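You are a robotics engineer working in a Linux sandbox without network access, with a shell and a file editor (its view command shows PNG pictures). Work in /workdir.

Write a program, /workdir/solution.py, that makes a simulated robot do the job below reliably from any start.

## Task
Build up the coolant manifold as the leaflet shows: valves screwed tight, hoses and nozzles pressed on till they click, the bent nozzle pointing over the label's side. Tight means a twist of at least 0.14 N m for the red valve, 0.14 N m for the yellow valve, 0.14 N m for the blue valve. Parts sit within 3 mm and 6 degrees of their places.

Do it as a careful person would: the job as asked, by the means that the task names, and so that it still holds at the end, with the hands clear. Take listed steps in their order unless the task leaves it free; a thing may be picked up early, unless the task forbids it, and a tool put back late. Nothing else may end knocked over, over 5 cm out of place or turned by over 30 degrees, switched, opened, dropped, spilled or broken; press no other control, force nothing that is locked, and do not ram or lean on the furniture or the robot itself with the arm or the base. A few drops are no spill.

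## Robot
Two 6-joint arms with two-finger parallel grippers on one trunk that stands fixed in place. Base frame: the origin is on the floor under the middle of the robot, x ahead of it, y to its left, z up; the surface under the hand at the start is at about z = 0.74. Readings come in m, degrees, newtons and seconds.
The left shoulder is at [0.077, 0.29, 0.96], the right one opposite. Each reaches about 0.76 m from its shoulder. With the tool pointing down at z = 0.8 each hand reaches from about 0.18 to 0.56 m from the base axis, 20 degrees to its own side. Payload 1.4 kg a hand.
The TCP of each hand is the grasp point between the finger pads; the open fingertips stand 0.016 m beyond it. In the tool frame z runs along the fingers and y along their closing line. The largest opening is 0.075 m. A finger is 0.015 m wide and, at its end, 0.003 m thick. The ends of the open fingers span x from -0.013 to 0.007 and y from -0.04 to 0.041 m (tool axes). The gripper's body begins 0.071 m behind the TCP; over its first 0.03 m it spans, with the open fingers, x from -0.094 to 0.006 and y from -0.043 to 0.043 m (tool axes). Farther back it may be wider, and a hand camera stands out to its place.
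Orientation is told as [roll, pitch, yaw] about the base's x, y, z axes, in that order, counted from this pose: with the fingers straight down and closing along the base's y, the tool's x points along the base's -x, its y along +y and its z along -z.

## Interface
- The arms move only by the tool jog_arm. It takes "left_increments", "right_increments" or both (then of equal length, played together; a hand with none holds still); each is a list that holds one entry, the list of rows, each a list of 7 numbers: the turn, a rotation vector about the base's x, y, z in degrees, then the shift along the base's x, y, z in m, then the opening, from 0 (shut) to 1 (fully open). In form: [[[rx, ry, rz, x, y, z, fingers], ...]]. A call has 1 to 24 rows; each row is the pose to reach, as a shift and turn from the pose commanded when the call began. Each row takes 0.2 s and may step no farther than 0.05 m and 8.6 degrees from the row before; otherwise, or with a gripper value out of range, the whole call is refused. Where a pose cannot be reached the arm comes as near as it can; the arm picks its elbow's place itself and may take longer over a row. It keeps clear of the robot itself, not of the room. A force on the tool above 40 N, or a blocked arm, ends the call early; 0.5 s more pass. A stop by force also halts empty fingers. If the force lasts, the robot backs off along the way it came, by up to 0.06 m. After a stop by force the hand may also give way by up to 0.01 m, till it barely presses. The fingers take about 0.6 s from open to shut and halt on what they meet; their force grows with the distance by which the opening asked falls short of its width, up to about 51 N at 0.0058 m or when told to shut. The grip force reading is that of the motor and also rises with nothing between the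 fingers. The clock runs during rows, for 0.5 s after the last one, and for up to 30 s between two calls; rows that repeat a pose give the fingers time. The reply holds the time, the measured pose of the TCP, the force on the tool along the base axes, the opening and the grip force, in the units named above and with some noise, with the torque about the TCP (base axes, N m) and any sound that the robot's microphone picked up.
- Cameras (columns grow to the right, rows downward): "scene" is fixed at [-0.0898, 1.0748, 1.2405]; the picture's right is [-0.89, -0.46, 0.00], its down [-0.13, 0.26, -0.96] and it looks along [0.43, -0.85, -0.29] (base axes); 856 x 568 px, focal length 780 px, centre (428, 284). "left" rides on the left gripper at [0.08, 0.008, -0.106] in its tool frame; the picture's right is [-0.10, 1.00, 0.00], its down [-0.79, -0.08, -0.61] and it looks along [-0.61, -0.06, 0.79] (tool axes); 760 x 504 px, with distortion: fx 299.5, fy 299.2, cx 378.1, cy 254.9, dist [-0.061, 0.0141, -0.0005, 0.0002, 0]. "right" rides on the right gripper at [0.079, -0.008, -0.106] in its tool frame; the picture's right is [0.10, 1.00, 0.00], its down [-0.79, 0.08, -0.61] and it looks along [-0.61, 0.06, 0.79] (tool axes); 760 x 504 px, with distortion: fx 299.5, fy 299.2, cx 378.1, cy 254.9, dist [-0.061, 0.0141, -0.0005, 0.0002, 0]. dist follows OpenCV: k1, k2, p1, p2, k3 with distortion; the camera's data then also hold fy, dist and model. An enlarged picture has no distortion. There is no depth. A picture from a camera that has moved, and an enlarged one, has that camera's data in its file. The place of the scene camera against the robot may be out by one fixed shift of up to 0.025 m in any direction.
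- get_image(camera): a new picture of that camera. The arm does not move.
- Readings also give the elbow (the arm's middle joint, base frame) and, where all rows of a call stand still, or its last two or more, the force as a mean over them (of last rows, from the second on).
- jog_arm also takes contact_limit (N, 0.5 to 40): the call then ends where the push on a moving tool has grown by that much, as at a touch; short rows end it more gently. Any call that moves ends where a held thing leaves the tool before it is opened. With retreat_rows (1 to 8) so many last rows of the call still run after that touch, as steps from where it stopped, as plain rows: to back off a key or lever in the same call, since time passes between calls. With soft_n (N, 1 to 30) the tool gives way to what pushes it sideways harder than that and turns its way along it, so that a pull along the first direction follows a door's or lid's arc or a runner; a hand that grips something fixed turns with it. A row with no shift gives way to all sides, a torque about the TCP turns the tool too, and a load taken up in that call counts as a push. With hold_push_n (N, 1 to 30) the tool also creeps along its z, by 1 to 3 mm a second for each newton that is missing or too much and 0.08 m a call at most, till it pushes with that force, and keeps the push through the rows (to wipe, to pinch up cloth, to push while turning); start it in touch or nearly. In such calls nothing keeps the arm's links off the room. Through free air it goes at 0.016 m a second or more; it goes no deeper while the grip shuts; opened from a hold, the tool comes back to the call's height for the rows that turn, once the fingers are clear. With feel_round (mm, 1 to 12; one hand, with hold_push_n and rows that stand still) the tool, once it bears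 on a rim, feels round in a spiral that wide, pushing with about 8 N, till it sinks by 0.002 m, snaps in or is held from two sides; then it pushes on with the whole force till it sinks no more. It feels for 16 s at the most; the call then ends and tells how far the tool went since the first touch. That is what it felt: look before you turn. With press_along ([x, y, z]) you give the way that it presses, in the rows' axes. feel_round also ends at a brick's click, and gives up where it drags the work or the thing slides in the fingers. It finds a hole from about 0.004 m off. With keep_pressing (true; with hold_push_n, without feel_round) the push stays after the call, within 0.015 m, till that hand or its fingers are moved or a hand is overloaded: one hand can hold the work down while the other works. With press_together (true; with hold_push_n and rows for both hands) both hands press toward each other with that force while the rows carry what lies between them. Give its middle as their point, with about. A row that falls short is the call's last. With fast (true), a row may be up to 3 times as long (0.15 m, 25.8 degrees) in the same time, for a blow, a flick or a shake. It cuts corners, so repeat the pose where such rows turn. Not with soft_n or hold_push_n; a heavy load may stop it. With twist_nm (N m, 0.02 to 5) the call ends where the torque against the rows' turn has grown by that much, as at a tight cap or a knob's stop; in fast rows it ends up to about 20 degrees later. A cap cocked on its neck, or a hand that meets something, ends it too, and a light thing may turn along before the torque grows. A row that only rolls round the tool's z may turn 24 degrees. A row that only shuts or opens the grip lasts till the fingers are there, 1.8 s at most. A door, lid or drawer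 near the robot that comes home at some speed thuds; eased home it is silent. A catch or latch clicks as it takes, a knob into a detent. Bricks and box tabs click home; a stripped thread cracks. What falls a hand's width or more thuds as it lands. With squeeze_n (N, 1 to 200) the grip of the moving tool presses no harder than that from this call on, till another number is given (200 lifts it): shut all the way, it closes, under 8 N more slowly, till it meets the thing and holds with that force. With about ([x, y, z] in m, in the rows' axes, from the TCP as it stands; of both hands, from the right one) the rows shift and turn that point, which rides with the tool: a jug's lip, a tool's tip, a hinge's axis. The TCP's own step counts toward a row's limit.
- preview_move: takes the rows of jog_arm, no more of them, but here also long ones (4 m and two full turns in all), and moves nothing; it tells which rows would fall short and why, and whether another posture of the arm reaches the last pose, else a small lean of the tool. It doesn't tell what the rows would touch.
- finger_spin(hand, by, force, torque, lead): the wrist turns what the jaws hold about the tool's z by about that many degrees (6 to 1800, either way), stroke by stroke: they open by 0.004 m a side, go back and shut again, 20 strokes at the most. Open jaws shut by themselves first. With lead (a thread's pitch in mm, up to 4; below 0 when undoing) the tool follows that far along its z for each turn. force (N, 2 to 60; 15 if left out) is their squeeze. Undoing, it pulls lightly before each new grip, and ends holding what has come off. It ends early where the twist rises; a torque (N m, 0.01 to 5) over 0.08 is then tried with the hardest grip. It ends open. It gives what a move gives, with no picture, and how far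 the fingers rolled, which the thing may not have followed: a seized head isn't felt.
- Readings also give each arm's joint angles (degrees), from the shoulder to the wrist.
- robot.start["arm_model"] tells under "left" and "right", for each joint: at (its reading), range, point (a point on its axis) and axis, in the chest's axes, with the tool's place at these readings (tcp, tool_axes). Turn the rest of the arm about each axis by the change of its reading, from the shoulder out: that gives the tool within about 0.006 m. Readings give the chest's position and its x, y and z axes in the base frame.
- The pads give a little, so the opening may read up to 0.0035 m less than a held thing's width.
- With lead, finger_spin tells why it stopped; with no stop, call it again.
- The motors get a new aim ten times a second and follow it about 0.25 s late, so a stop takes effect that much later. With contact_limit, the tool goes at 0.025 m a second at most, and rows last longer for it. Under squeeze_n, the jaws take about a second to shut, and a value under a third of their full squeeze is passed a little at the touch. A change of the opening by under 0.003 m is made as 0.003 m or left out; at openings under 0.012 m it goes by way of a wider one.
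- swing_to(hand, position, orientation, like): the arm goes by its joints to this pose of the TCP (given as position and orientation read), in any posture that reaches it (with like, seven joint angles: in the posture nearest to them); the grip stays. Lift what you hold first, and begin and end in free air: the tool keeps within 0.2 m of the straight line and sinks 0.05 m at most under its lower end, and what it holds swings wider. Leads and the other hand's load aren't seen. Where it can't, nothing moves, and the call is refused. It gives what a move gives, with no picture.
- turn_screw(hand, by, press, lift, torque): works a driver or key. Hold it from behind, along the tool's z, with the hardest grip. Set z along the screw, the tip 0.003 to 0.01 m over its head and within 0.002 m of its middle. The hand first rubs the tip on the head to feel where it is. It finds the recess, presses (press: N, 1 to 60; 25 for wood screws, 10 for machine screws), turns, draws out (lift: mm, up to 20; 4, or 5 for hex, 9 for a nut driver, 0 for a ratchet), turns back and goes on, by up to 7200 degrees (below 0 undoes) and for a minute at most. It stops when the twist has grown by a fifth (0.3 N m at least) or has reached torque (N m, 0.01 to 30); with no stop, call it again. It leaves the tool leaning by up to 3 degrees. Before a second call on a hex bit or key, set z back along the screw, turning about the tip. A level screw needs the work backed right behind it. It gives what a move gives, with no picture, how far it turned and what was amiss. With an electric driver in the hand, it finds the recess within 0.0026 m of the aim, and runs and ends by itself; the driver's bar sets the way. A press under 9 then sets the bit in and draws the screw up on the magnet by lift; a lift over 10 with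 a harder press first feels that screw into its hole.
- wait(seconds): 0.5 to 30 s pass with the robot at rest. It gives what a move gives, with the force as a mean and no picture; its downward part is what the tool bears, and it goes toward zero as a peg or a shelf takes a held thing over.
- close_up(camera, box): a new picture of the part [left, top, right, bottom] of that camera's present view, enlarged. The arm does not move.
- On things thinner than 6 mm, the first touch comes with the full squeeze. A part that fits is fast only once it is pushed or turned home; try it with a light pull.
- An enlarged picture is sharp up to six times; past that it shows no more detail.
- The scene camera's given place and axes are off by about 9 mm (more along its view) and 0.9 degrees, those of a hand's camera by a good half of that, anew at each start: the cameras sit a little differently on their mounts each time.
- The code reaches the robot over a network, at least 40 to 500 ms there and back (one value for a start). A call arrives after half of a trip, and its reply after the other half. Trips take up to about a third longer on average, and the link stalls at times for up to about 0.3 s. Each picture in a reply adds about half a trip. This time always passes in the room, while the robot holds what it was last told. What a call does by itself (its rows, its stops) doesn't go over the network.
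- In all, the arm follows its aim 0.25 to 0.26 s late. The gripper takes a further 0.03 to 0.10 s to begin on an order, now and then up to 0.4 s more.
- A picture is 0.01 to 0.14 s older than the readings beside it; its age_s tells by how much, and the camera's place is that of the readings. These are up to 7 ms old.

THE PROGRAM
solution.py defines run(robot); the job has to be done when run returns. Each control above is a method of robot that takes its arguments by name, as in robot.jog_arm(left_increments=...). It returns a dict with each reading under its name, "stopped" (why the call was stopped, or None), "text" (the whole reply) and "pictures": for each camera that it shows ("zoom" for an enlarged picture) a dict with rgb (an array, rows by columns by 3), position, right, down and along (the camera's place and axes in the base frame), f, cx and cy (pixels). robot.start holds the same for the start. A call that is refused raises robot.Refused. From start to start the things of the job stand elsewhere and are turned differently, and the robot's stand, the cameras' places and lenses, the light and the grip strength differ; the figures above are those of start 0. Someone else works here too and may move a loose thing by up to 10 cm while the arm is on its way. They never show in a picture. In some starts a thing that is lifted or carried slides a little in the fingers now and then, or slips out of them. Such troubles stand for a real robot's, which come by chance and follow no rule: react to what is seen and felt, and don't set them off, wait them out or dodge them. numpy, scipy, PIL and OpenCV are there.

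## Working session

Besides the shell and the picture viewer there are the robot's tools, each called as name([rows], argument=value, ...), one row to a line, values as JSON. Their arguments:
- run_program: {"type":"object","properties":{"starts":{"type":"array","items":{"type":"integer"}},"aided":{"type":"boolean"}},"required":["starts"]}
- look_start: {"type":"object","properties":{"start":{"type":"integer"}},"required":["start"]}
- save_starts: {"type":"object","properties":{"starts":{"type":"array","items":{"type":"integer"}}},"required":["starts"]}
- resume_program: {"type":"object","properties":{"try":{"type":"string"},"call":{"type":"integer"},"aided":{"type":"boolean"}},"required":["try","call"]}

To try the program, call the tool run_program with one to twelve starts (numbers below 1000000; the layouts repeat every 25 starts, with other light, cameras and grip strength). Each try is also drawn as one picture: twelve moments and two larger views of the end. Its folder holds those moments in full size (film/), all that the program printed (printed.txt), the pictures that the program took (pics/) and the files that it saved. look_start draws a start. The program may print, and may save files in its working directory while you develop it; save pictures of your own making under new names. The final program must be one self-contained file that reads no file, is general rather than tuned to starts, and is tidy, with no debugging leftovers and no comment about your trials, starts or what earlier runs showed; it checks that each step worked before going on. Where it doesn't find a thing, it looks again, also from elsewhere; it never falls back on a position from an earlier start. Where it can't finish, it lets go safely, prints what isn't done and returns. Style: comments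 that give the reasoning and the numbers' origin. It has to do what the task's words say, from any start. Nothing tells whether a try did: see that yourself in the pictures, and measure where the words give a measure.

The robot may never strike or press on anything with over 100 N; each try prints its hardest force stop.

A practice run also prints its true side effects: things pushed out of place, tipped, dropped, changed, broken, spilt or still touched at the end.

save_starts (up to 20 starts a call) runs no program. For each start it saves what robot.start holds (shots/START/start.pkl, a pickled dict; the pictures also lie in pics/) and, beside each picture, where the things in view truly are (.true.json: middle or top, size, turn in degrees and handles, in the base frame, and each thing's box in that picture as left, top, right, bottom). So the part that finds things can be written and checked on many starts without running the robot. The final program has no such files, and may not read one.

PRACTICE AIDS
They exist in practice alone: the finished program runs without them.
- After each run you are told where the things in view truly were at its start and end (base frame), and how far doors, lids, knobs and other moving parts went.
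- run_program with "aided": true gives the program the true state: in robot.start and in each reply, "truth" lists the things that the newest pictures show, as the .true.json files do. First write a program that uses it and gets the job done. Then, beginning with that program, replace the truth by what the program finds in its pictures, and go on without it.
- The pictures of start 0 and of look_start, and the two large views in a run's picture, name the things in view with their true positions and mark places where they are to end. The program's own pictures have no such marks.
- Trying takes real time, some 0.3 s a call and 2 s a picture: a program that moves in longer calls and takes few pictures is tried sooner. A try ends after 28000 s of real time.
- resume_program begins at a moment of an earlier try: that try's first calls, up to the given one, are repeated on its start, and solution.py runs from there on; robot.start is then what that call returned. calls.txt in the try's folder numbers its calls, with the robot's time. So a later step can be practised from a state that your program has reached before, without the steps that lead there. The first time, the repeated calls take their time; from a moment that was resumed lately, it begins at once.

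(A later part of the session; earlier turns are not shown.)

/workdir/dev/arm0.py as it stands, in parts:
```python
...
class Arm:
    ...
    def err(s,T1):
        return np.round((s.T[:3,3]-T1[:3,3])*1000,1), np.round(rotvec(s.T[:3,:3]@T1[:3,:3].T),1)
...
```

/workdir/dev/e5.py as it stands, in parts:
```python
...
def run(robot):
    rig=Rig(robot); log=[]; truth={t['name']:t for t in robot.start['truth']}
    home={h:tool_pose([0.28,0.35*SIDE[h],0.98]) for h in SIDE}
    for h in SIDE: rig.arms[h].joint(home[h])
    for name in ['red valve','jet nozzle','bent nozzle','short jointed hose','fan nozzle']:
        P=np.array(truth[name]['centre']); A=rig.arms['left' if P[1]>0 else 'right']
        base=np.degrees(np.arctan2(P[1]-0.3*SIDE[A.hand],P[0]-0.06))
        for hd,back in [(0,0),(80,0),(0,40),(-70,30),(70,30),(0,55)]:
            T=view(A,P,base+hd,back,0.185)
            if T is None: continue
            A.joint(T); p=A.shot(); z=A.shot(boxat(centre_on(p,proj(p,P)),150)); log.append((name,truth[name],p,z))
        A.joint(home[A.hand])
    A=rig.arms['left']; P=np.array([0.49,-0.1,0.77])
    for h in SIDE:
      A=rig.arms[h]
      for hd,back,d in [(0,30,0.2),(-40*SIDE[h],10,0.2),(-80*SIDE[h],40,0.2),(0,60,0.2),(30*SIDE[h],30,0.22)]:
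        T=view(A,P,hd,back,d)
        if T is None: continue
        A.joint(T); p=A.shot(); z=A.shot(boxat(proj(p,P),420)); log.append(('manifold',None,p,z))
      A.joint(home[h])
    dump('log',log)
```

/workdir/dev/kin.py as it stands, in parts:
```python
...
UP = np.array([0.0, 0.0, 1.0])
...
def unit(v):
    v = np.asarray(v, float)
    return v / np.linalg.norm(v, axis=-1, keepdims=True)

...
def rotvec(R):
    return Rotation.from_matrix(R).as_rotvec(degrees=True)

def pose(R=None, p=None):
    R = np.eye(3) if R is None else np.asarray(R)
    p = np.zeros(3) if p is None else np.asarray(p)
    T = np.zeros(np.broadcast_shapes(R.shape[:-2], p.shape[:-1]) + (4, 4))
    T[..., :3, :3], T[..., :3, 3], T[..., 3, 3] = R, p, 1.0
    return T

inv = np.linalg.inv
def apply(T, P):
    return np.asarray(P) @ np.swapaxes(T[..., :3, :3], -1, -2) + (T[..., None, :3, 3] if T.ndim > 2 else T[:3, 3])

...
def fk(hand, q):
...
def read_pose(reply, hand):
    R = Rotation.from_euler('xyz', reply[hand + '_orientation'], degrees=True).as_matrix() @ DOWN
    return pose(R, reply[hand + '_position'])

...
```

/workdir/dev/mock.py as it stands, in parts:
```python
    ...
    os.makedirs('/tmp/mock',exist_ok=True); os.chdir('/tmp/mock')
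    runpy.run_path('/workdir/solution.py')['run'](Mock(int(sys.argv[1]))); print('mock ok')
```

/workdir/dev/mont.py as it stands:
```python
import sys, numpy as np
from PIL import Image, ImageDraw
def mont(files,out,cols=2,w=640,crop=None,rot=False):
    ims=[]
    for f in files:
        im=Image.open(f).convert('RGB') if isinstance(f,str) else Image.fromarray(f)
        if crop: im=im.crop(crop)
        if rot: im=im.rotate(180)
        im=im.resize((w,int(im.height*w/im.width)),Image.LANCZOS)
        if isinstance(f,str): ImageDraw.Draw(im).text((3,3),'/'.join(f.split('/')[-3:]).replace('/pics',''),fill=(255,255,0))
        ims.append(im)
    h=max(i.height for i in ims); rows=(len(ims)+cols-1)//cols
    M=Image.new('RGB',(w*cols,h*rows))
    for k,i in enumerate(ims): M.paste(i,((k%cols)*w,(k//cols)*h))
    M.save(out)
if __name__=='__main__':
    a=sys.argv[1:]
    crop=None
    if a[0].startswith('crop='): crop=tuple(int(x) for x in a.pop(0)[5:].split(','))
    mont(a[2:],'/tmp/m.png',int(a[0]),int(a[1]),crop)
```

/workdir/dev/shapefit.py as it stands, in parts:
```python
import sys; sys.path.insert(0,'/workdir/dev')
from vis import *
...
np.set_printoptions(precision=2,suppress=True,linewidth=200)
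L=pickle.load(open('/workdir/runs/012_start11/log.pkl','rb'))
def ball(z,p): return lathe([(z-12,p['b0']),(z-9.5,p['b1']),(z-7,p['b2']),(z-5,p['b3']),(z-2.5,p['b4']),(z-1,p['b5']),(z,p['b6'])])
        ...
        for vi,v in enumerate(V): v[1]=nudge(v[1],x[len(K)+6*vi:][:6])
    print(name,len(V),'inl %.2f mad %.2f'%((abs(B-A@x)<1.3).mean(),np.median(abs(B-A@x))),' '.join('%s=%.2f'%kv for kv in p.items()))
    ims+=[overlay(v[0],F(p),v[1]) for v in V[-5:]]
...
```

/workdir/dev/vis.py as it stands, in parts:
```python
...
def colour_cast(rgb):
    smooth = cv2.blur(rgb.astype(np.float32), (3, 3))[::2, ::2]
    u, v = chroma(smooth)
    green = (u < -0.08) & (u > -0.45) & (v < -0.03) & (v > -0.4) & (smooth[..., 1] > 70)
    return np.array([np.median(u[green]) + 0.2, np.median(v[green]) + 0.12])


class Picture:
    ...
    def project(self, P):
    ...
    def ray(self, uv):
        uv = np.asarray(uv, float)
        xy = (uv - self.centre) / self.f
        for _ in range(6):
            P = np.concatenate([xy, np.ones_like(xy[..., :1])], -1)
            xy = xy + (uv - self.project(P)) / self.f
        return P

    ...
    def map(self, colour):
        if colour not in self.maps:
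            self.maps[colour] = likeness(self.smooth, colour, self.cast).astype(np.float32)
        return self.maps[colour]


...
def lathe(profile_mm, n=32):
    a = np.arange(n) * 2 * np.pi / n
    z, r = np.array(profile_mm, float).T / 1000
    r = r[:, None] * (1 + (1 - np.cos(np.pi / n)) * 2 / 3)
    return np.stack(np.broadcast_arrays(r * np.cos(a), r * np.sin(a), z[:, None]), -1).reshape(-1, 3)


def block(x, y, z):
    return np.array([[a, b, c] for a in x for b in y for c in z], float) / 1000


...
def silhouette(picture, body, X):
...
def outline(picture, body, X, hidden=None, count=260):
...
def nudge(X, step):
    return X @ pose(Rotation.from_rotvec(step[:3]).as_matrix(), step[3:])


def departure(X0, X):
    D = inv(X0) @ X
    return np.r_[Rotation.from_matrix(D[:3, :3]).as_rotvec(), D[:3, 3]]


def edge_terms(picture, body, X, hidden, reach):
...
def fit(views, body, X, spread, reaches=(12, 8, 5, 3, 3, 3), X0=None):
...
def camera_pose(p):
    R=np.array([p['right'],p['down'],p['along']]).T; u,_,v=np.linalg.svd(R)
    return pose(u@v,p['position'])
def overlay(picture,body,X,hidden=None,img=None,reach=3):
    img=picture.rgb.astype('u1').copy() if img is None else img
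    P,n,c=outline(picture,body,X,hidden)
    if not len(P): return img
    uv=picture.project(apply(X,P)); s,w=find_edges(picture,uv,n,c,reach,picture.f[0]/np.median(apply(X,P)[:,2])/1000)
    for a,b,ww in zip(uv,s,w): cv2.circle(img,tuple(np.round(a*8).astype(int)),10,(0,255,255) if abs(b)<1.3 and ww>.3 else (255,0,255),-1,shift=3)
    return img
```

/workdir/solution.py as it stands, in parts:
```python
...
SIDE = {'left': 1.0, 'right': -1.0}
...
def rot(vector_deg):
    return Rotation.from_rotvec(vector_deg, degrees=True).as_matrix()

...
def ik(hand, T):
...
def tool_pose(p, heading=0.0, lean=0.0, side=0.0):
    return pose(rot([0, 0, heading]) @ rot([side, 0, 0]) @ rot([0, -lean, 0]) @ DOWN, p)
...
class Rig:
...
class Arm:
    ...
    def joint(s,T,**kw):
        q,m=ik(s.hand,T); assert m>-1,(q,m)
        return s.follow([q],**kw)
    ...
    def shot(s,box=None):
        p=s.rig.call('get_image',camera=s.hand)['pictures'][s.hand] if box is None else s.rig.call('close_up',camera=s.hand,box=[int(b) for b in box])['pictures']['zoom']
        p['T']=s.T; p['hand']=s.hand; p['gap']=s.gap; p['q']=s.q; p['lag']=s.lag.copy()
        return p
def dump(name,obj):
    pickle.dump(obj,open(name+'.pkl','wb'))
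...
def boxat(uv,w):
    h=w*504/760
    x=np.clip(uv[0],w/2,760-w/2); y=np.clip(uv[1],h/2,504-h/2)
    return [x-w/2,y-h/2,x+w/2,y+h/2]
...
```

View /tmp/m.png

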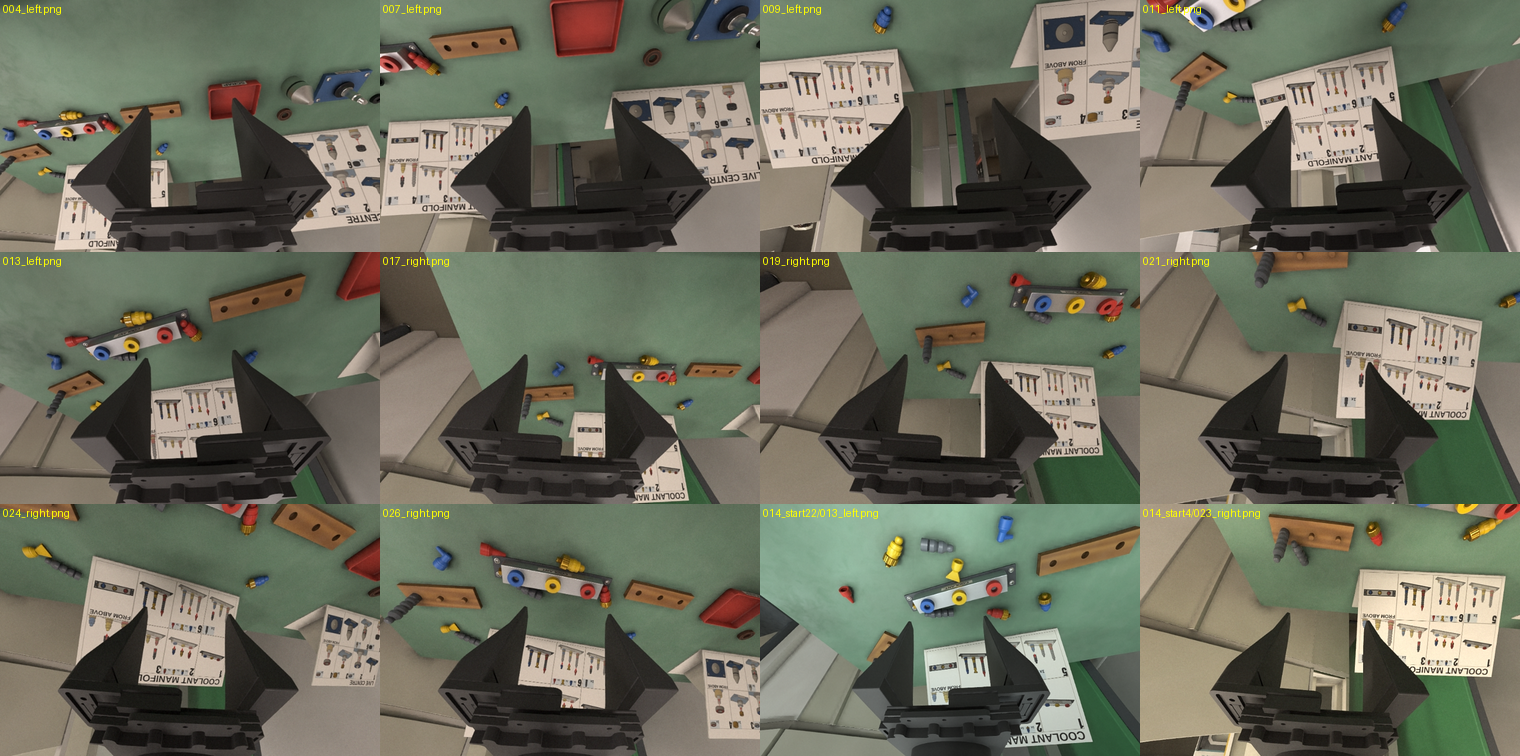

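```bash
cd /workdir; cat > dev/manfit.py <<'EOF'
import sys; sys.path.insert(0,'/workdir/dev')
from vis import *
from mont import mont
import itertools
np.set_printoptions(precision=2,suppress=True,linewidth=200)
def man(p):
    b=[(lathe([(p['h'],p['r']),(p['t']-p['c'],p['r']),(p['t'],p['r']-p['c'])])+[0,y,0],c) for y,c in ((0.06,'red'),(0,'yellow'),(-0.06,'blue'))]
    return b+[(block([-p['w'],p['w']],[-p['l'],p['l']],[p['ph'],p['h']]),'metal'),(block([-p['pw'],p['pw']],[-p['pl'],p['pl']],[0,p['ph']]),'metal')]
P0=dict(h=30,r=14,t=40,c=0.6,w=17,l=85,pw=21,pl=103,ph=4)
def blobs(pic,colour,C,z,least=20):
    n,lab,st,c=cv2.connectedComponentsWithStats((pic.map(colour)>0.5).astype('u1'))
    ok=[i for i in range(1,n) if st[i,4]>least]
    if not ok: return []
    r=pic.ray(c[ok])@C[:3,:3].T; t=(z-C[2,3])/r[:,2]
    return [(C[:3,3]+t[k]*r[k],st[i,4]*(t[k]/pic.f[0])**2) for k,i in enumerate(ok) if t[k]>0]
def find_man(pic,C):
    B=[[p for p,a in blobs(pic,c,C,0.777) if 2e-4<a<2.5e-3] for c in ('red','yellow','blue')]; best=None
    for r,y,b in itertools.product(*B):
        e=np.linalg.norm(r+b-2*y)+0.3*abs(np.linalg.norm(r-b)-0.12)
        if e<0.02 and (best is None or e<best[0]): best=(e,r,y,b)
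    if best is None: return None
    e,r,y,b=best; s=0.12/np.linalg.norm(r-b); y=C[:3,3]+(y-C[:3,3])*s; d=unit(r-b)
    return pose(np.stack([np.cross(d,UP),d,UP],1),y-0.037*UP)
def fingers(pic,C,T,gap):
    body=[(np.vstack([block([-15,9],[s*(gap*500-4),s*(gap*500+8)],[20]),block([-94,9],[s*(gap*500-4),s*(gap*500+36)],[-71])]),None) for s in (1,-1)]+[(block([-94,8],[-50,50],[-100,-66]),None)]
    return silhouette(pic,body,inv(C)@T)
if __name__=='__main__':
  L=pickle.load(open('/workdir/runs/012_start11/log.pkl','rb')); V=[]
  for n,t,w,z in L:
    if n!='manifold': continue
    cast=colour_cast(w['rgb']); pw=Picture(w,cast); pz=Picture(z,cast); C=camera_pose(w); M=find_man(pw,C)
    if M is None: continue
    X,_,q=fit([(pw,fingers(pw,C,w['T'],0.075))],man(P0)[:3],inv(C)@M,np.diag([.06]*3+[.01]*3)**2,(6,4,3,3))
    hid=fingers(pz,C,w['T'],0.075)
    X,_,q2=fit([(pz,hid)],man(P0)[:3],X,np.diag([.06]*3+[.01]*3)**2,(6,4,3,3)); V.append([pz,X,hid,C]); print(q,q2)
  p=dict(P0); K=list(p)
  for it in range(14):
    A=[];B=[];W=[]; body=man(p); re=12 if it<4 else 6 if it<8 else 3
    for vi,(pic,X,hid,C) in enumerate(V):
      for piece in body:
        Pp,nrm,col=outline(pic,[piece],X,hid|silhouette(pic,[b for b in body[:3] if b is not piece],X)); 
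        if not len(Pp): continue
        uv=pic.project(apply(X,Pp)); J,sh,w=edge_terms(pic,[piece],X,hid|silhouette(pic,[b for b in body[:3] if b is not piece],X),re); Js=[]
        i=[k for k,b in enumerate(body) if b is piece][0]
        for k in K:
            ds=[np.array([cv2.pointPolygonTest(cv2.convexHull(pic.project(apply(X,bb[i][0])).astype('f')),tuple(map(float,a)),True) for a in uv]) for bb in (body,man({**p,k:p[k]+0.05}))]
            Js.append((ds[1]-ds[0])/0.05)
        a=np.zeros((len(Pp),len(K)+6*len(V))); a[:,:len(K)]=np.array(Js).T; a[:,len(K)+6*vi:len(K)+6*vi+6]=J
        A.append(a);B.append(sh);W.append(w)
    A,B,W=np.vstack(A),np.concatenate(B),np.concatenate(W); x=np.zeros(A.shape[1])
    pr=np.r_[np.ones(len(K))*.3,np.ones(6*len(V))*10]; off=np.r_[[p[k]-P0[k] for k in K],np.zeros(6*len(V))]
    for sc in (re,re/2,re/3): 
        w=W/(1+((B-A@x)/sc)**2)**2; x=np.linalg.solve((A.T*w)@A+np.diag(pr),(A.T*w)@B-pr*off)
    for j,k in enumerate(K): p[k]+=x[j]
    for vi,v in enumerate(V): v[1]=nudge(v[1],x[len(K)+6*vi:][:6])
  print('inl %.2f'%((abs(B-A@x)<1.3).mean()),' '.join('%s=%.2f'%kv for kv in p.items()))
  for v in V: M=v[3]@v[1]; print(M[:3,3]*1000,rotvec(M[:3,:3]))
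  mont([overlay(v[0],man(p),v[1],v[2]) for v in V[:4]],'/tmp/m.png',2,760)
EOF
rm -f /tmp/m.png; python3 dev/manfit.py
```

```text
0.6049382716049383 0.5059760956175299
0.40358744394618834 0.336322869955157
0.5714285714285714 0.6585365853658537
0.5895196506550219 0.543859649122807
0.5876288659793815 0.5395348837209303
inl 0.82 h=29.94 r=12.62 t=39.06 c=0.17 w=14.88 l=83.75 pw=19.21 pl=104.62 ph=4.12
[ 450.98 -129.43  763.65] [-0.99  1.38 -0.98]
[ 456.18 -131.3   779.76] [ 1.28 -0.15 -0.06]
[ 480.9  -156.21  775.46] [ 0.67  0.71 -0.32]
[ 441.43 -129.96  759.01] [0.83 1.34 1.02]
[ 454.08 -116.36  783.65] [1.54 0.26 0.04]
```

View /tmp/m.png

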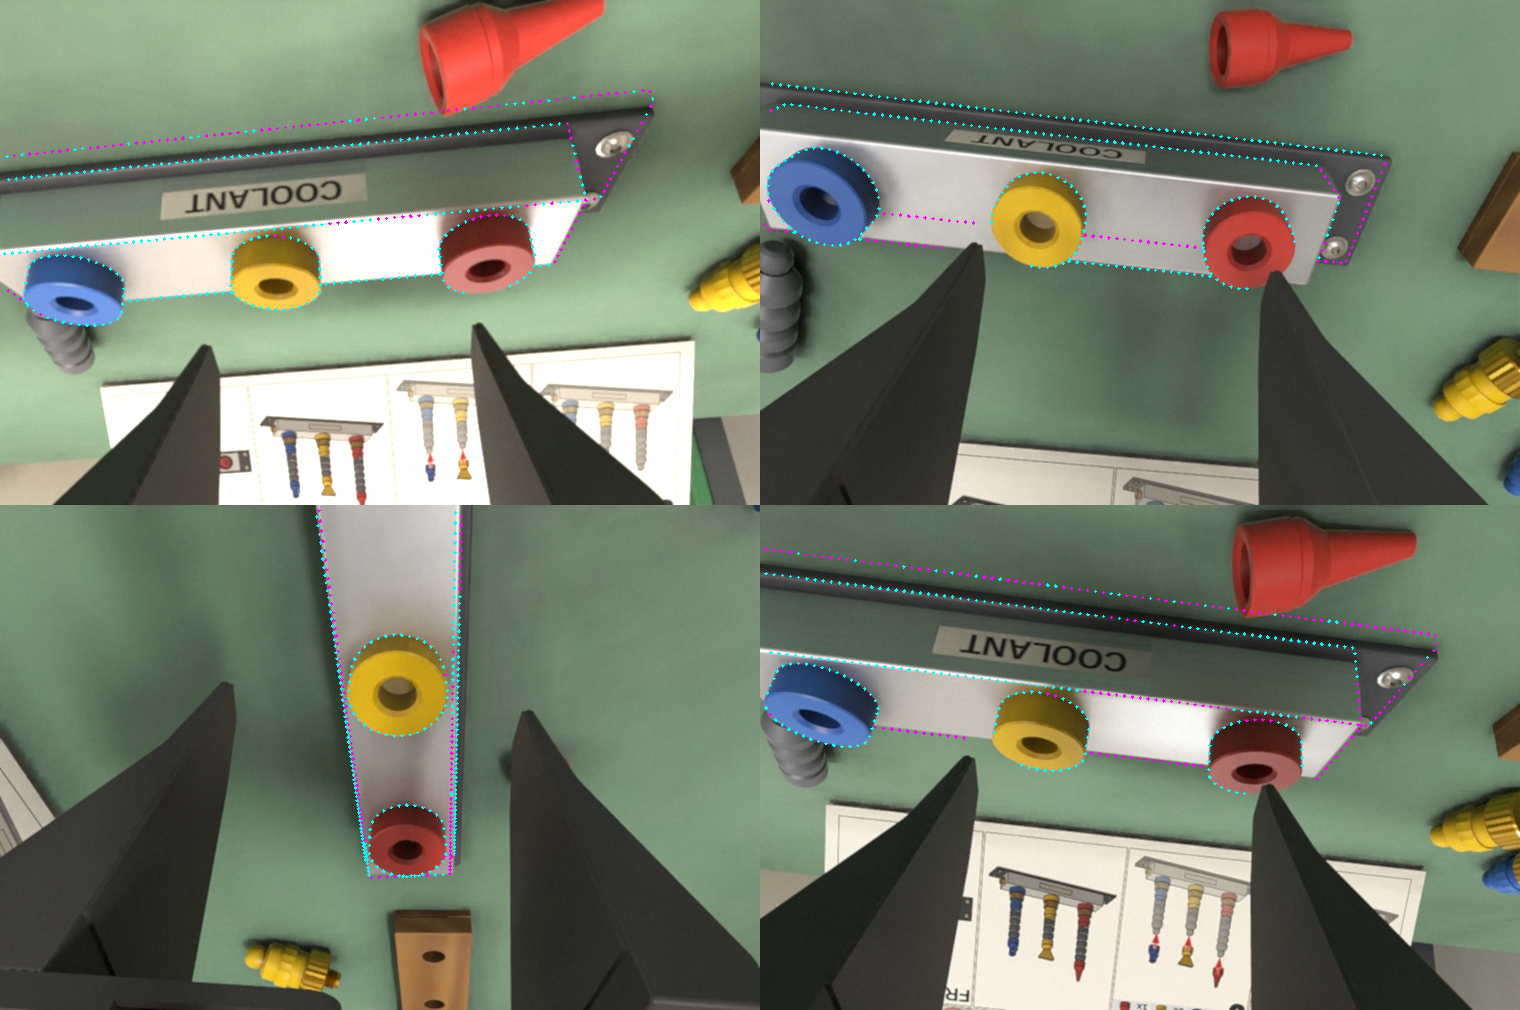

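```bash
cd /workdir; python3 - <<'EOF'
s=open('dev/manfit.py').read()
s=s.replace("((0.06,'red'),(0,'yellow'),(-0.06,'blue'))","((0.07,'red'),(0,'yellow'),(-0.07,'blue'))").replace("0.12","0.14")
s=s.replace("P0=dict(h=30,r=14,t=40,c=0.6,w=17,l=85,pw=21,pl=103,ph=4)","P0=dict(h=28,r=14.7,t=38.5,c=0.5,w=17.4,l=97,pw=22,pl=118,ph=4)").replace("0.777","0.774").replace("y-0.037*UP","y-0.034*UP")
s=s.replace("hid|silhouette(pic,[b for b in body[:3] if b is not piece],X)","hid|silhouette(pic,[b for b in body[:3 if piece is not body[4] else 4] if b is not piece and (piece[1]=='metal')],X)")
s=s.replace("  mont([overlay","""  A=np.vstack([np.c_[np.eye(3),-(v[3][:3,:3]@apply(v[1],[0,0,0.035]))] for v in V]); b=np.concatenate([v[3][:3,3] for v in V]); x=np.linalg.lstsq(A,b,rcond=None)[0]; print('scale',x*1000,(A@x-b).reshape(-1,3)*1000)
  mont([overlay""").replace("V[:4]],'/tmp/m.png',2,760","V[:2]],'/tmp/m.png',2,700")
open('dev/manfit.py','w').write(s)
EOF
rm -f /tmp/m.png; python3 dev/manfit.py
```

```text
0.9865470852017937 0.9190283400809717
1.0 1.0
0.9961538461538462 0.9857142857142858
0.9906103286384976 0.915929203539823
1.0 1.0
inl 0.94 h=25.65 r=14.71 t=36.98 c=0.60 w=18.09 l=97.26 pw=21.80 pl=120.27 ph=2.60
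[ 471.73 -134.85  753.16] [-1.01  2.32 -1.07]
[ 465.37 -135.19  761.06] [1.44 4.26 0.06]
[ 480.81 -143.93  759.03] [ 0.68  1.12 -0.35]
[ 461.09 -133.67  748.92] [0.76 3.6  0.92]
[ 462.85 -127.57  762.31] [1.84 3.69 0.2 ]
scale [ 478.69 -137.1   779.77 1094.18] [[-8.34  0.73  0.35]
 [ 3.02  1.53 -1.79]
 [-2.94 -0.75 -1.74]
 [ 1.77 -0.6   4.37]
 [ 6.48 -0.91 -1.19]]
```

```bash
cd /workdir; cat > /tmp/a.py <<'EOF'
import sys; sys.path.insert(0,'/workdir/dev')
from manfit import *
import glob
p=dict(h=25.65,r=14.71,t=36.98,c=0.60,w=18.09,l=97.26,pw=21.80,pl=120.27,ph=2.60)
res={}
for s in range(40):
    d=pickle.load(open(f'/workdir/shots/{s}/start.pkl','rb'))
    for c in ['left','right','scene']:
        w=d['pictures'][c]; pw=Picture(w,colour_cast(w['rgb'])); C=camera_pose(w); M=find_man(pw,C)
        if M is None: continue
        hid=None if c=='scene' else fingers(pw,C,read_pose(d,c),0.075)
        X,_,q=fit([(pw,hid)],man(p)[:3],inv(C)@M,np.diag([.03]*3+[.03]*3)**2,(4,3,3,2,2))
        if q<0.8: continue
        v=C[:3,:3]@X[:3,3]; k=(0.74-C[2,3])/v[2]; M=C@X
        res.setdefault(c=='scene',[]).append(k)
        if c=='scene': print(s%25,np.round(C[:2,3]+k*v[:2],3),round(rotvec(M[:3,:3])[2]),end='; ')
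for c,v in res.items(): print(c,len(v),np.median(v)*70,np.std(v)*70)
EOF
python3 /tmp/a.py
```

```text
0 [0.52 0.02] 2; 2 [0.53 0.01] 1; 3 [0.5  0.04] -1; 5 [ 0.49 -0.13] 0; 6 [ 0.48 -0.02] 0; 7 [0.5  0.06] 0; 8 [ 0.47 -0.04] 0; 9 [0.57 0.03] 0; 11 [ 0.48 -0.14] 0; 12 [0.52 0.04] 0; 13 [ 0.48 -0.08] -1; 15 [0.53 0.06] -1; 16 [0.55 0.03] 0; 17 [ 0.51 -0.07] -1; 18 [0.48 0.09] 1; 19 [ 0.56 -0.09] 0; 20 [0.53 0.04] 1; 22 [0.49 0.03] 0; 24 [0.47 0.01] -1; 0 [0.49 0.07] 0; 2 [0.54 0.01] 0; 3 [0.5  0.07] 0; 4 [ 0.52 -0.07] -1; 5 [ 0.46 -0.15] -1; 6 [0.48 0.02] 1; 7 [ 0.51 -0.08] 0; 8 [ 0.53 -0.1 ] 0; 9 [0.55 0.01] 0; 11 [ 0.49 -0.13] 0; 12 [ 0.53 -0.08] 1; 13 [ 0.51 -0.09] 0; True 31 78.44438651613447 2.839164074337154
False 31 76.01247195673075 3.387321844752902
```

```bash
cd /workdir; cat > dev/e7.py <<'EOF'
import itertools
CAM=np.array([0.08,0,-0.106])
def run(robot):
    rig=Rig(robot); log=[]; rng=np.random.default_rng(1)
    home={h:tool_pose([0.27,0.36*SIDE[h],0.99]) for h in SIDE}
    for h in SIDE: rig.arms[h].joint(home[h])
    A=rig.arms['left']; A.joint(tool_pose([0.40,0.06,0.97],-10,10)); w=A.shot()
    pw=Picture(w,colour_cast(w['rgb'])); M=find_man(pw,camera_pose(w))
    P=M[:3,3]+[0,0,0.03] if M is not None else np.array([0.5,0,0.77]); P[2]=0.77
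    for h in SIDE:
        A=rig.arms[h]; n=0
        while n<22:
            hd=rng.uniform(-75,75); lean=rng.uniform(-15,65); sd=rng.uniform(-25,25)
            T=tool_pose(P,hd,lean,sd); off=rng.uniform(8,20)
            d=T[:3,:3]@np.array([-np.sin(np.radians(off)),0,np.cos(np.radians(off))])
            T[:3,3]=P-d*rng.uniform(0.2,0.26)-T[:3,:3]@CAM
            if ik(h,T)[1]<3 or T[2,3]<0.86 or apply(T,CAM)[2]<0.85 or apply(T,[-0.094,0,-0.071])[2]<0.87 or T[0,3]<0.3: continue
            if n%2: T=T0.copy(); T=pose(rot(rng.normal(0,3,3))@T[:3,:3],T[:3,3]+rng.normal(0,0.008,3))
            if ik(h,T)[1]<1: n+=1; continue
            A.joint(T); T0=T; n+=1
            c=apply(inv(T@pose(np.array([[0.1*-SIDE[h],1,0],[-.79,.08*-SIDE[h],-.61],[-.61,.06*-SIDE[h],.79]]).T,CAM)),P)
            z=A.shot(boxat(c[:2]/c[2]*299.5+[378,255],400)); z['cast']=pw.cast; z['r']=rig.r; log.append(z)
        A.joint(home[h]); 
        w=A.shot(); log.append(w)
    dump('log',log)
EOF
cat > dev/mk.py <<'EOF'
import sys
out=''
for f in sys.argv[1:]:
    s=open('/workdir/dev/'+f+'.py').read()
    if '#BEGIN' in s: s=s[s.index('#BEGIN')+6:]
    if '#STOP' in s: s=s[:s.index('#STOP')]
    out+=s+'\n'
open('/workdir/solution.py','w').write(out)
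EOF
sed -i "s/^def man(p):/#BEGIN\ndef man(p):/; s/^if __name__/#STOP\nif __name__/; s/0\.07,'/0.076,'/g; s/0\.14/0.152/g; s/^P0=.*/P0=dict(h=27.9,r=16,t=40.15,c=0.65,w=19.6,l=105.6,pw=23.7,pl=130.6,ph=3)/" dev/manfit.py; python3 dev/mk.py kin arm0 vis manfit e7;  python3 dev/mock.py 11 2>&1 | tail -3
```

```text
mock ok
```

run_program(starts=[0,27,9,30])

```text
start 0: the program ran to its end; ended at 127 s after 94 calls; force stops 0; side effects: none; picture: runs/015_start0/film.png
truly, at the start (base frame, m): red valve middle [0.535, 0.257, 0.753], turned -179.0 degrees; long jointed hose middle [0.586, -0.301, 0.798], turned -105.0 degrees; jet nozzle middle [0.587, 0.022, 0.748], turned -7.0 degrees; yellow valve middle [0.597, 0.369, 0.753], turned -52.0 degrees; short jointed hose middle [0.407, -0.34, 0.751], turned -60.0 degrees; fan nozzle middle [0.288, -0.251, 0.749], turned -90.0 degrees; blue valve middle [0.565, 0.169, 0.753], turned 63.0 degrees; medium jointed hose middle [0.43, -0.017, 0.751], turned -55.0 degrees; bent nozzle middle [0.586, -0.052, 0.749], turned 165.0 degrees; valve block middle [0.47, 0.33, 0.748], turned -90.0 degrees; hose board middle [0.602, -0.243, 0.751], turned -105.0 degrees
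truly, at the end (base frame, m): red valve middle [0.535, 0.257, 0.753], turned -179.0 degrees; long jointed hose middle [0.586, -0.301, 0.798], turned -105.0 degrees; jet nozzle middle [0.587, 0.022, 0.748], turned -7.0 degrees; yellow valve middle [0.597, 0.369, 0.753], turned -52.0 degrees; short jointed hose middle [0.407, -0.34, 0.751], turned -60.0 degrees; fan nozzle middle [0.288, -0.251, 0.749], turned -90.0 degrees; blue valve middle [0.565, 0.169, 0.753], turned 63.0 degrees; medium jointed hose middle [0.432, -0.016, 0.751], turned 37.0 degrees; bent nozzle middle [0.586, -0.052, 0.749], turned 165.0 degrees; valve block middle [0.47, 0.33, 0.748], turned -90.0 degrees; scrap tray middle [0.46, 0.56, 0.754], turned -90.0 degrees; hose board middle [0.602, -0.243, 0.751], turned -105.0 degrees

start 27: the program ran to its end; ended at 109 s after 92 calls; force stops 0; side effects: none; picture: runs/015_start27/film.png
truly, at the start (base frame, m): red valve middle [0.33, 0.248, 0.753], turned 64.0 degrees; long jointed hose middle [0.644, -0.34, 0.798], turned -63.0 degrees; jet nozzle middle [0.451, -0.064, 0.748], turned 175.0 degrees; yellow valve middle [0.446, 0.356, 0.753], turned -123.0 degrees; short jointed hose middle [0.454, -0.282, 0.751], turned 132.0 degrees; fan nozzle middle [0.476, -0.393, 0.749], turned -67.0 degrees; blue valve middle [0.467, 0.045, 0.753], turned -65.0 degrees; medium jointed hose middle [0.656, -0.103, 0.751], turned 66.0 degrees; bent nozzle middle [0.451, 0.141, 0.749], turned -104.0 degrees; valve block middle [0.52, 0.28, 0.748], turned -90.0 degrees; hose board middle [0.617, -0.286, 0.751], turned -63.0 degrees; leaflet middle [0.721, 0.229, 0.873], turned -84.0 degrees
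truly, at the end (base frame, m): red valve middle [0.33, 0.248, 0.753], turned 64.0 degrees; long jointed hose middle [0.644, -0.34, 0.798], turned -63.0 degrees; jet nozzle middle [0.451, -0.064, 0.748], turned 175.0 degrees; yellow valve middle [0.446, 0.356, 0.753], turned -123.0 degrees; short jointed hose middle [0.454, -0.282, 0.751], turned 132.0 degrees; fan nozzle middle [0.476, -0.393, 0.749], turned -67.0 degrees; blue valve middle [0.467, 0.045, 0.753], turned -65.0 degrees; medium jointed hose middle [0.656, -0.103, 0.751], turned 66.0 degrees; bent nozzle middle [0.451, 0.141, 0.749], turned -104.0 degrees; valve block middle [0.52, 0.28, 0.748], turned -90.0 degrees; scrap tray middle [0.51, 0.51, 0.754], turned -90.0 degrees; hose board middle [0.617, -0.286, 0.751], turned -63.0 degrees; cone head middle [0.49, 0.67, 0.784], turned -90.0 degrees

start 9: the program ran to its end; ended at 119 s after 96 calls; force stops 0; side effects: none; picture: runs/015_start9/film.png
truly, at the start (base frame, m): red valve middle [0.478, 0.078, 0.753], turned -71.0 degrees; long jointed hose middle [0.53, -0.396, 0.798], turned -114.0 degrees; jet nozzle middle [0.724, -0.26, 0.748], turned -74.0 degrees; yellow valve middle [0.586, 0.274, 0.753], turned 109.0 degrees; short jointed hose middle [0.427, -0.203, 0.751], turned 128.0 degrees; fan nozzle middle [0.608, -0.177, 0.749], turned 36.0 degrees; blue valve middle [0.448, -0.034, 0.753], turned -167.0 degrees; medium jointed hose middle [0.469, -0.131, 0.751], turned -174.0 degrees; bent nozzle middle [0.417, -0.116, 0.749], turned -104.0 degrees; scrap tray middle [0.51, 0.46, 0.754], turned -90.0 degrees; cone head middle [0.49, 0.62, 0.784], turned -90.0 degrees; valve block middle [0.52, 0.23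, 0.748], turned -90.0 degrees; hose board middle [0.555, -0.341, 0.751], turned -114.0 degrees; rusty bearing middle [0.59, 0.63, 0.746], turned -90.0 degrees
truly, at the end (base frame, m): red valve middle [0.478, 0.078, 0.753], turned -71.0 degrees; long jointed hose middle [0.53, -0.396, 0.798], turned -114.0 degrees; jet nozzle middle [0.724, -0.26, 0.748], turned -74.0 degrees; yellow valve middle [0.586, 0.274, 0.753], turned 109.0 degrees; short jointed hose middle [0.427, -0.203, 0.751], turned 128.0 degrees; fan nozzle middle [0.608, -0.177, 0.749], turned 36.0 degrees; blue valve middle [0.448, -0.034, 0.753], turned -167.0 degrees; medium jointed hose middle [0.469, -0.131, 0.751], turned -174.0 degrees; bent nozzle middle [0.417, -0.116, 0.749], turned -104.0 degrees; scrap tray middle [0.51, 0.46, 0.754], turned -90.0 degrees; valve block middle [0.52, 0.23, 0.748], turned -90.0 degrees; hose board middle [0.555, -0.341, 0.751], turned -114.0 degrees; cone head middle [0.49, 0.62, 0.784], turned -90.0 degrees

start 30: the program ran to its end; ended at 96 s after 96 calls; force stops 0; side effects: none; picture: runs/015_start30/film.png
truly, at the start (base frame, m): red valve middle [0.386, 0.048, 0.753], turned 46.0 degrees; long jointed hose middle [0.6, -0.399, 0.798], turned -86.0 degrees; jet nozzle middle [0.555, -0.189, 0.748], turned -36.0 degrees; yellow valve middle [0.381, 0.184, 0.753], turned 40.0 degrees; short jointed hose middle [0.493, -0.278, 0.751], turned 45.0 degrees; fan nozzle middle [0.7, -0.328, 0.749], turned 162.0 degrees; blue valve middle [0.384, -0.068, 0.753], turned 169.0 degrees; medium jointed hose middle [0.558, -0.461, 0.751], turned 9.0 degrees; bent nozzle middle [0.595, -0.103, 0.749], turned 169.0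 degrees; valve block middle [0.47, 0.18, 0.748], turned -90.0 degrees
truly, at the end (base frame, m): red valve middle [0.386, 0.048, 0.753], turned 46.0 degrees; long jointed hose middle [0.6, -0.399, 0.798], turned -86.0 degrees; jet nozzle middle [0.555, -0.189, 0.748], turned -36.0 degrees; yellow valve middle [0.381, 0.184, 0.753], turned 40.0 degrees; short jointed hose middle [0.493, -0.278, 0.751], turned 45.0 degrees; fan nozzle middle [0.7, -0.328, 0.749], turned 162.0 degrees; blue valve middle [0.384, -0.068, 0.753], turned 169.0 degrees; medium jointed hose middle [0.558, -0.461, 0.751], turned 9.0 degrees; bent nozzle middle [0.595, -0.103, 0.749], turned 169.0 degrees; scrap tray middle [0.46, 0.41, 0.754], turned -90.0 degrees; cone head middle [0.44, 0.57, 0.784], turned -90.0 degrees; valve block middle [0.47, 0.18, 0.748], turned -90.0 degrees; hose board middle [0.596, -0.339, 0.751], turned -86.0 degrees; rusty bearing middle [0.54, 0.58, 0.746], turned -90.0 degrees
```

```bash
cd /workdir; cat > dev/errfit.py <<'EOF'
import sys; sys.path.insert(0,'/workdir/dev')
from manfit import *
import glob
ALL={}
for d in sorted(glob.glob('/workdir/runs/015_*')):
    for z in pickle.load(open(d+'/log.pkl','rb')):
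        if 'cast' not in z: continue
        pic=Picture(z,colour_cast(z['rgb'])); C=camera_pose(z); M=find_man(pic,C)
        if M is None: continue
        hid=fingers(pic,C,z['T'],0.075); M[:3,:3]=np.eye(3)
        X,cov,q=fit([(pic,hid)],man(P0)[:3],inv(C)@M,np.diag([.06]*3+[.01]*3)**2,(15,12,8,6,4,3,3,3))
        if q<0.85: continue
        ALL.setdefault((d[-2:],z['hand']),[]).append(dict(X=X,C=C,T=z['T'],q=z['q'],lag=z['lag'],cov=cov))
pickle.dump(ALL,open('/workdir/dev/err.pkl','wb'))
for k,V in ALL.items():
    print(k,len(V))
    if k[0] in('t0',):
      for v in V:
        M=v['C']@v['X']; print('  ',np.round(v['q']).astype(int),np.round(M[:3,3]*1000,1),rotvec(M[:3,:3]),np.degrees(np.sqrt(np.diag(v['cov'])[1:2])))
EOF
python3 dev/errfit.py
```

```text
('t0', 'left') 21
   [-36  32  93  42 -23 -72] [473.9  58.5 751.2] [-3.28 -1.27  2.2 ] [0.61]
   [-34  26  95  37 -21 -73] [474.4  58.4 749.5] [-3.58 -1.02  2.25] [0.77]
   [-19  18 109  25   9 -32] [474.7  68.4 752.9] [-2.64  0.26  2.31] [0.78]
   [-20  18 106  27  10 -26] [473.4  67.6 750.1] [-2.37  0.3   2.11] [0.85]
   [-51  24 108  30 -49 -79] [470.4  55.  743.4] [-4.43 -0.96  1.35] [0.5]
   [-48  24 113  20 -47 -78] [471.5  57.4 746.2] [-4.54 -1.13  1.38] [0.47]
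   [-17  44  70  53  24  11] [475.7  75.3 748.3] [-1.53  0.58  2.52] [1.11]
   [-19  47  61  61  23  10] [475.   74.1 748.3] [-1.22  0.42  2.62] [1.38]
   [-26  47  62  62  10  28] [478.7  72.8 751.1] [-1.48  0.17  2.64] [1.25]
   [-30  47  59  64   3  31] [478.   72.  749.1] [-1.58 -0.04  2.71] [1.31]
   [-16  52  51  71  18 -16] [474.9  71.  749.7] [-1.35  0.55  3.  ] [1.53]
   [-18  52  49  73  14 -14] [475.9  69.8 751.5] [-1.27  0.25  2.64] [1.59]
   [-26  45  69  56   0 -30] [475.1  67.2 751.7] [-2.14 -0.9   2.94] [1.06]
   [-25  43  71  50  -2 -32] [475.5  67.  751.1] [-2.4  -0.86  2.98] [1.09]
   [-28  48  57  59  -3 -19] [473.   65.3 748.5] [-2.27 -0.31  2.57] [1.39]
   [-25  53  51  66   3 -15] [474.   68.5 749.2] [-2.08  0.02  2.92] [1.44]
   [-38  61  38  76  -7  32] [476.5  70.2 749.4] [-2.01 -0.24  2.71] [1.28]
   [-17  36  81  43  28  35] [477.2  73.9 748.3] [-2.11  0.89  1.98] [1.4]
   [-14  43  73  54  42  38] [476.6  80.2 745.1] [-1.02  1.09  2.03] [1.06]
   [-35  18 117  11 -27 -58] [473.   57.4 750.8] [-3.86 -1.07  1.83] [0.46]
   [-34  15 122   5 -28 -57] [474.3  60.4 751.2] [-3.79 -0.95  1.89] [0.48]
('t0', 'right') 7
   [31 44 67 48 -9 50] [510.1  97.1 770.6] [ 3.86 -7.22 -2.6 ] [1.37]
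   [ 31  43  68  46 -11  52] [509.4  96.7 770.7] [ 3.86 -7.18 -2.6 ] [1.39]
   [ 34  45  63  48 -11  30] [508.9 102.  769.6] [ 4.63 -6.84 -2.52] [1.33]
   [37 50 49 61  4 63] [511.8 107.4 772.7] [ 5.3  -7.2  -2.31] [1.45]
   [34 55 39 68  1 59] [526.8 114.9 791.2] [ 6.02 -7.07 -1.98] [1.97]
   [ 30  57  49  56 -14  45] [509.   98.9 762. ] [ 3.49 -7.46 -2.18] [1.32]
   [ 31  52  64  47 -14  43] [495.2  95.9 756.9] [ 3.16 -6.65 -2.03] [1.16]
('27', 'left') 19
('27', 'right') 20
('30', 'left') 19
('30', 'right') 20
('t9', 'left') 22
('t9', 'right') 20
```

```bash
cd /workdir; cat > dev/errfit2.py <<'EOF'
import sys; sys.path.insert(0,'/workdir/dev')
from vis import *
from scipy.optimize import least_squares
np.set_printoptions(precision=2,suppress=True,linewidth=200)
ALL=pickle.load(open('/workdir/dev/err.pkl','rb'))
def torque(h,q):
    def U(q):
        T,e,w=fk(h,q); s=0.96
        return 9.81*(1.3*(s+e[2])/2+1.0*(e[2]+w[2])/2+0.5*w[2]+0.45*apply(T,[-0.044,0,-0.166])[2]+0.7*apply(T,[-0.04,0,-0.09])[2])
    return np.array([-(U(q+d)-U(q-d))/np.radians(0.2) for d in np.eye(6)*0.1])
for V,k in ((V,k) for k,V in ALL.items()):
    for v in V: v['tau']=torque(k[1],v['q']); v['L']=np.linalg.cholesky(inv(v['cov']+np.diag([.001]*3+[.0003]*3)**2))
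def solve(st,use,verbose):
    def model(x,h,v):
        p=x[4:26] if h=='left' else x[26:48]
        dq=p[:6]+use[0]*np.r_[0,p[12:16],0]*v['tau']-use[1]*p[16:22]*np.sign(v['lag'])
        return fk(h,v['q']+dq)[0]@inv(v['T'])@v['C']@pose(rot(p[6:9]),p[9:12]/1000)
    def res(x):
        M=pose(rot([0,0,x[2]]),[x[0]/1000,x[1]/1000,0.74]); r=[]
        for h in SIDE:
            for v in ALL[st,h]:
                X=inv(model(x,h,v))@M; X[:3,3]/=1+x[3]/100
                r.append(v['L'].T@departure(v['X'],X))
        return np.r_[np.concatenate(r),x[4:]/np.tile([2]*6+[.5]*3+[5]*3+[.7]*4+[.5]*6,2)]
    v=ALL[st,'left'][0]; x=np.zeros(48); x[:2]=(v['C']@v['X'])[:2,3]*1000
    s=least_squares(res,x,loss='soft_l1'); x=s.x
    print(st,use,'cost %.0f'%s.cost,'M',x[:4])
    if verbose:
      M=pose(rot([0,0,x[2]]),[x[0]/1000,x[1]/1000,0.74])
      for h,p in (('left',x[4:26]),('right',x[26:48])):
        E=[]
        for v in ALL[st,h]:
            X=v['X'].copy(); X[:3,3]*=1+x[3]/100; m=model(x,h,v)@X; E.append(np.r_[rotvec(m[:3,:3]@M[:3,:3].T),(m[:3,3]-M[:3,3])*1000])
        print('   ',h[0],'dq',p[:6],'cam',p[6:12],'sag',p[12:16],'back',p[16:],'\n        rms',np.sqrt(np.mean(np.square(E),0)))
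for st in ['t0','27','30','t9']:
    solve(st,(0,0),0); solve(st,(1,0),0); solve(st,(1,1),1)
print(np.array([v['tau'] for v in ALL['27','left']]).mean(0))
EOF
python3 dev/errfit2.py
```

```text
t0 (0, 0) cost 371 M [466.75  66.33  -0.9   -0.27]
t0 (1, 0) cost 362 M [473.17  71.77  -0.02  -0.67]
t0 (1, 1) cost 265 M [476.16  76.82   0.35  -0.71]
    l dq [ 0.47  0.37  0.22  1.18 -0.55  2.4 ] cam [-0.21 -0.27  0.87 -2.37 -0.44 11.44] sag [ 0.   -0.02  0.27  0.02] back [ 0.15  0.11 -0.05 -0.02  0.15  0.1 ] 
        rms [0.18 0.59 0.1  0.56 0.63 0.39]
    r dq [ -3.08   9.02 -40.59  15.91  -2.52  -5.2 ] cam [ -0.1   -0.06  -0.23   7.73 -20.03   9.61] sag [-0.03  4.24  3.93 -0.19] back [ 0.31 -0.33 -0.72 -0.01  0.24 -0.21] 
        rms [0.76 1.21 0.29 4.22 3.64 7.57]
27 (0, 0) cost 168 M [531.64  14.17  -0.61  -1.93]
27 (1, 0) cost 156 M [535.24  17.61  -0.42  -2.17]
27 (1, 1) cost 93 M [534.16  18.22  -0.23  -1.31]
    l dq [-0.39 -0.08  0.03 -1.98 -1.05 -0.85] cam [-0.21  0.24  0.42  1.29  2.07  3.75] sag [0.01 0.08 0.17 0.14] back [0.15 0.06 0.01 0.04 0.13 0.09] 
        rms [0.12 0.56 0.1  0.51 0.47 0.26]
    r dq [-1.09  0.49  0.82 -0.12 -1.63 -1.41] cam [ 0.71  0.55 -1.01 -2.04 -2.45  9.38] sag [-0.01 -0.1   0.25 -0.03] back [0.1  0.1  0.03 0.05 0.15 0.01] 
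        rms [0.12 0.62 0.14 0.71 0.9  0.3 ]
30 (0, 0) cost 931 M [487.17 -93.36  -1.33  -0.41]
30 (1, 0) cost 917 M [ 482.12 -100.18   -1.78   -0.22]
30 (1, 1) cost 610 M [487.76 -97.73  -1.41  -3.04]
    l dq [-0.95  0.83 -0.91 -3.66  2.1  -1.03] cam [ 0.05  0.95  0.41  3.18 -5.65  1.85] sag [-0.03  0.15  0.    0.41] back [ 0.07  0.09 -0.04  0.42  0.19  0.34] 
        rms [1.01 1.07 0.38 5.37 6.14 7.79]
    r dq [-1.88 -0.91  0.5  -2.27  0.33 -3.35] cam [ 0.28  0.46 -1.27  4.06  1.92  3.58] sag [ 0.06  0.2  -0.06  0.78] back [0.13 0.06 0.03 0.31 0.32 0.35] 
        rms [0.47 1.08 0.15 1.03 1.15 0.44]
t9 (0, 0) cost 243 M [532.96 -23.01   0.98  -1.81]
t9 (1, 0) cost 221 M [535.93 -27.4    0.61  -2.03]
t9 (1, 1) cost 80 M [536.02 -25.02   0.88  -1.68]
    l dq [ 0.52  1.03 -0.74 -0.19 -0.64  0.6 ] cam [0.37 0.13 0.56 0.17 5.37 4.25] sag [-0.03  0.04  0.5   0.24] back [0.15 0.1  0.04 0.07 0.17 0.09] 
        rms [0.14 0.51 0.12 0.46 0.34 0.25]
    r dq [ 0.69  0.09 -0.49 -2.15  0.65  0.48] cam [ 0.24 -0.51 -0.73  3.6  -1.15  0.33] sag [0.02 0.06 0.4  0.11] back [0.13 0.07 0.04 0.06 0.12 0.07] 
        rms [0.13 0.44 0.17 0.58 0.66 0.27]
[ 0.   11.65  5.66  0.49 -0.01  0.  ]
```

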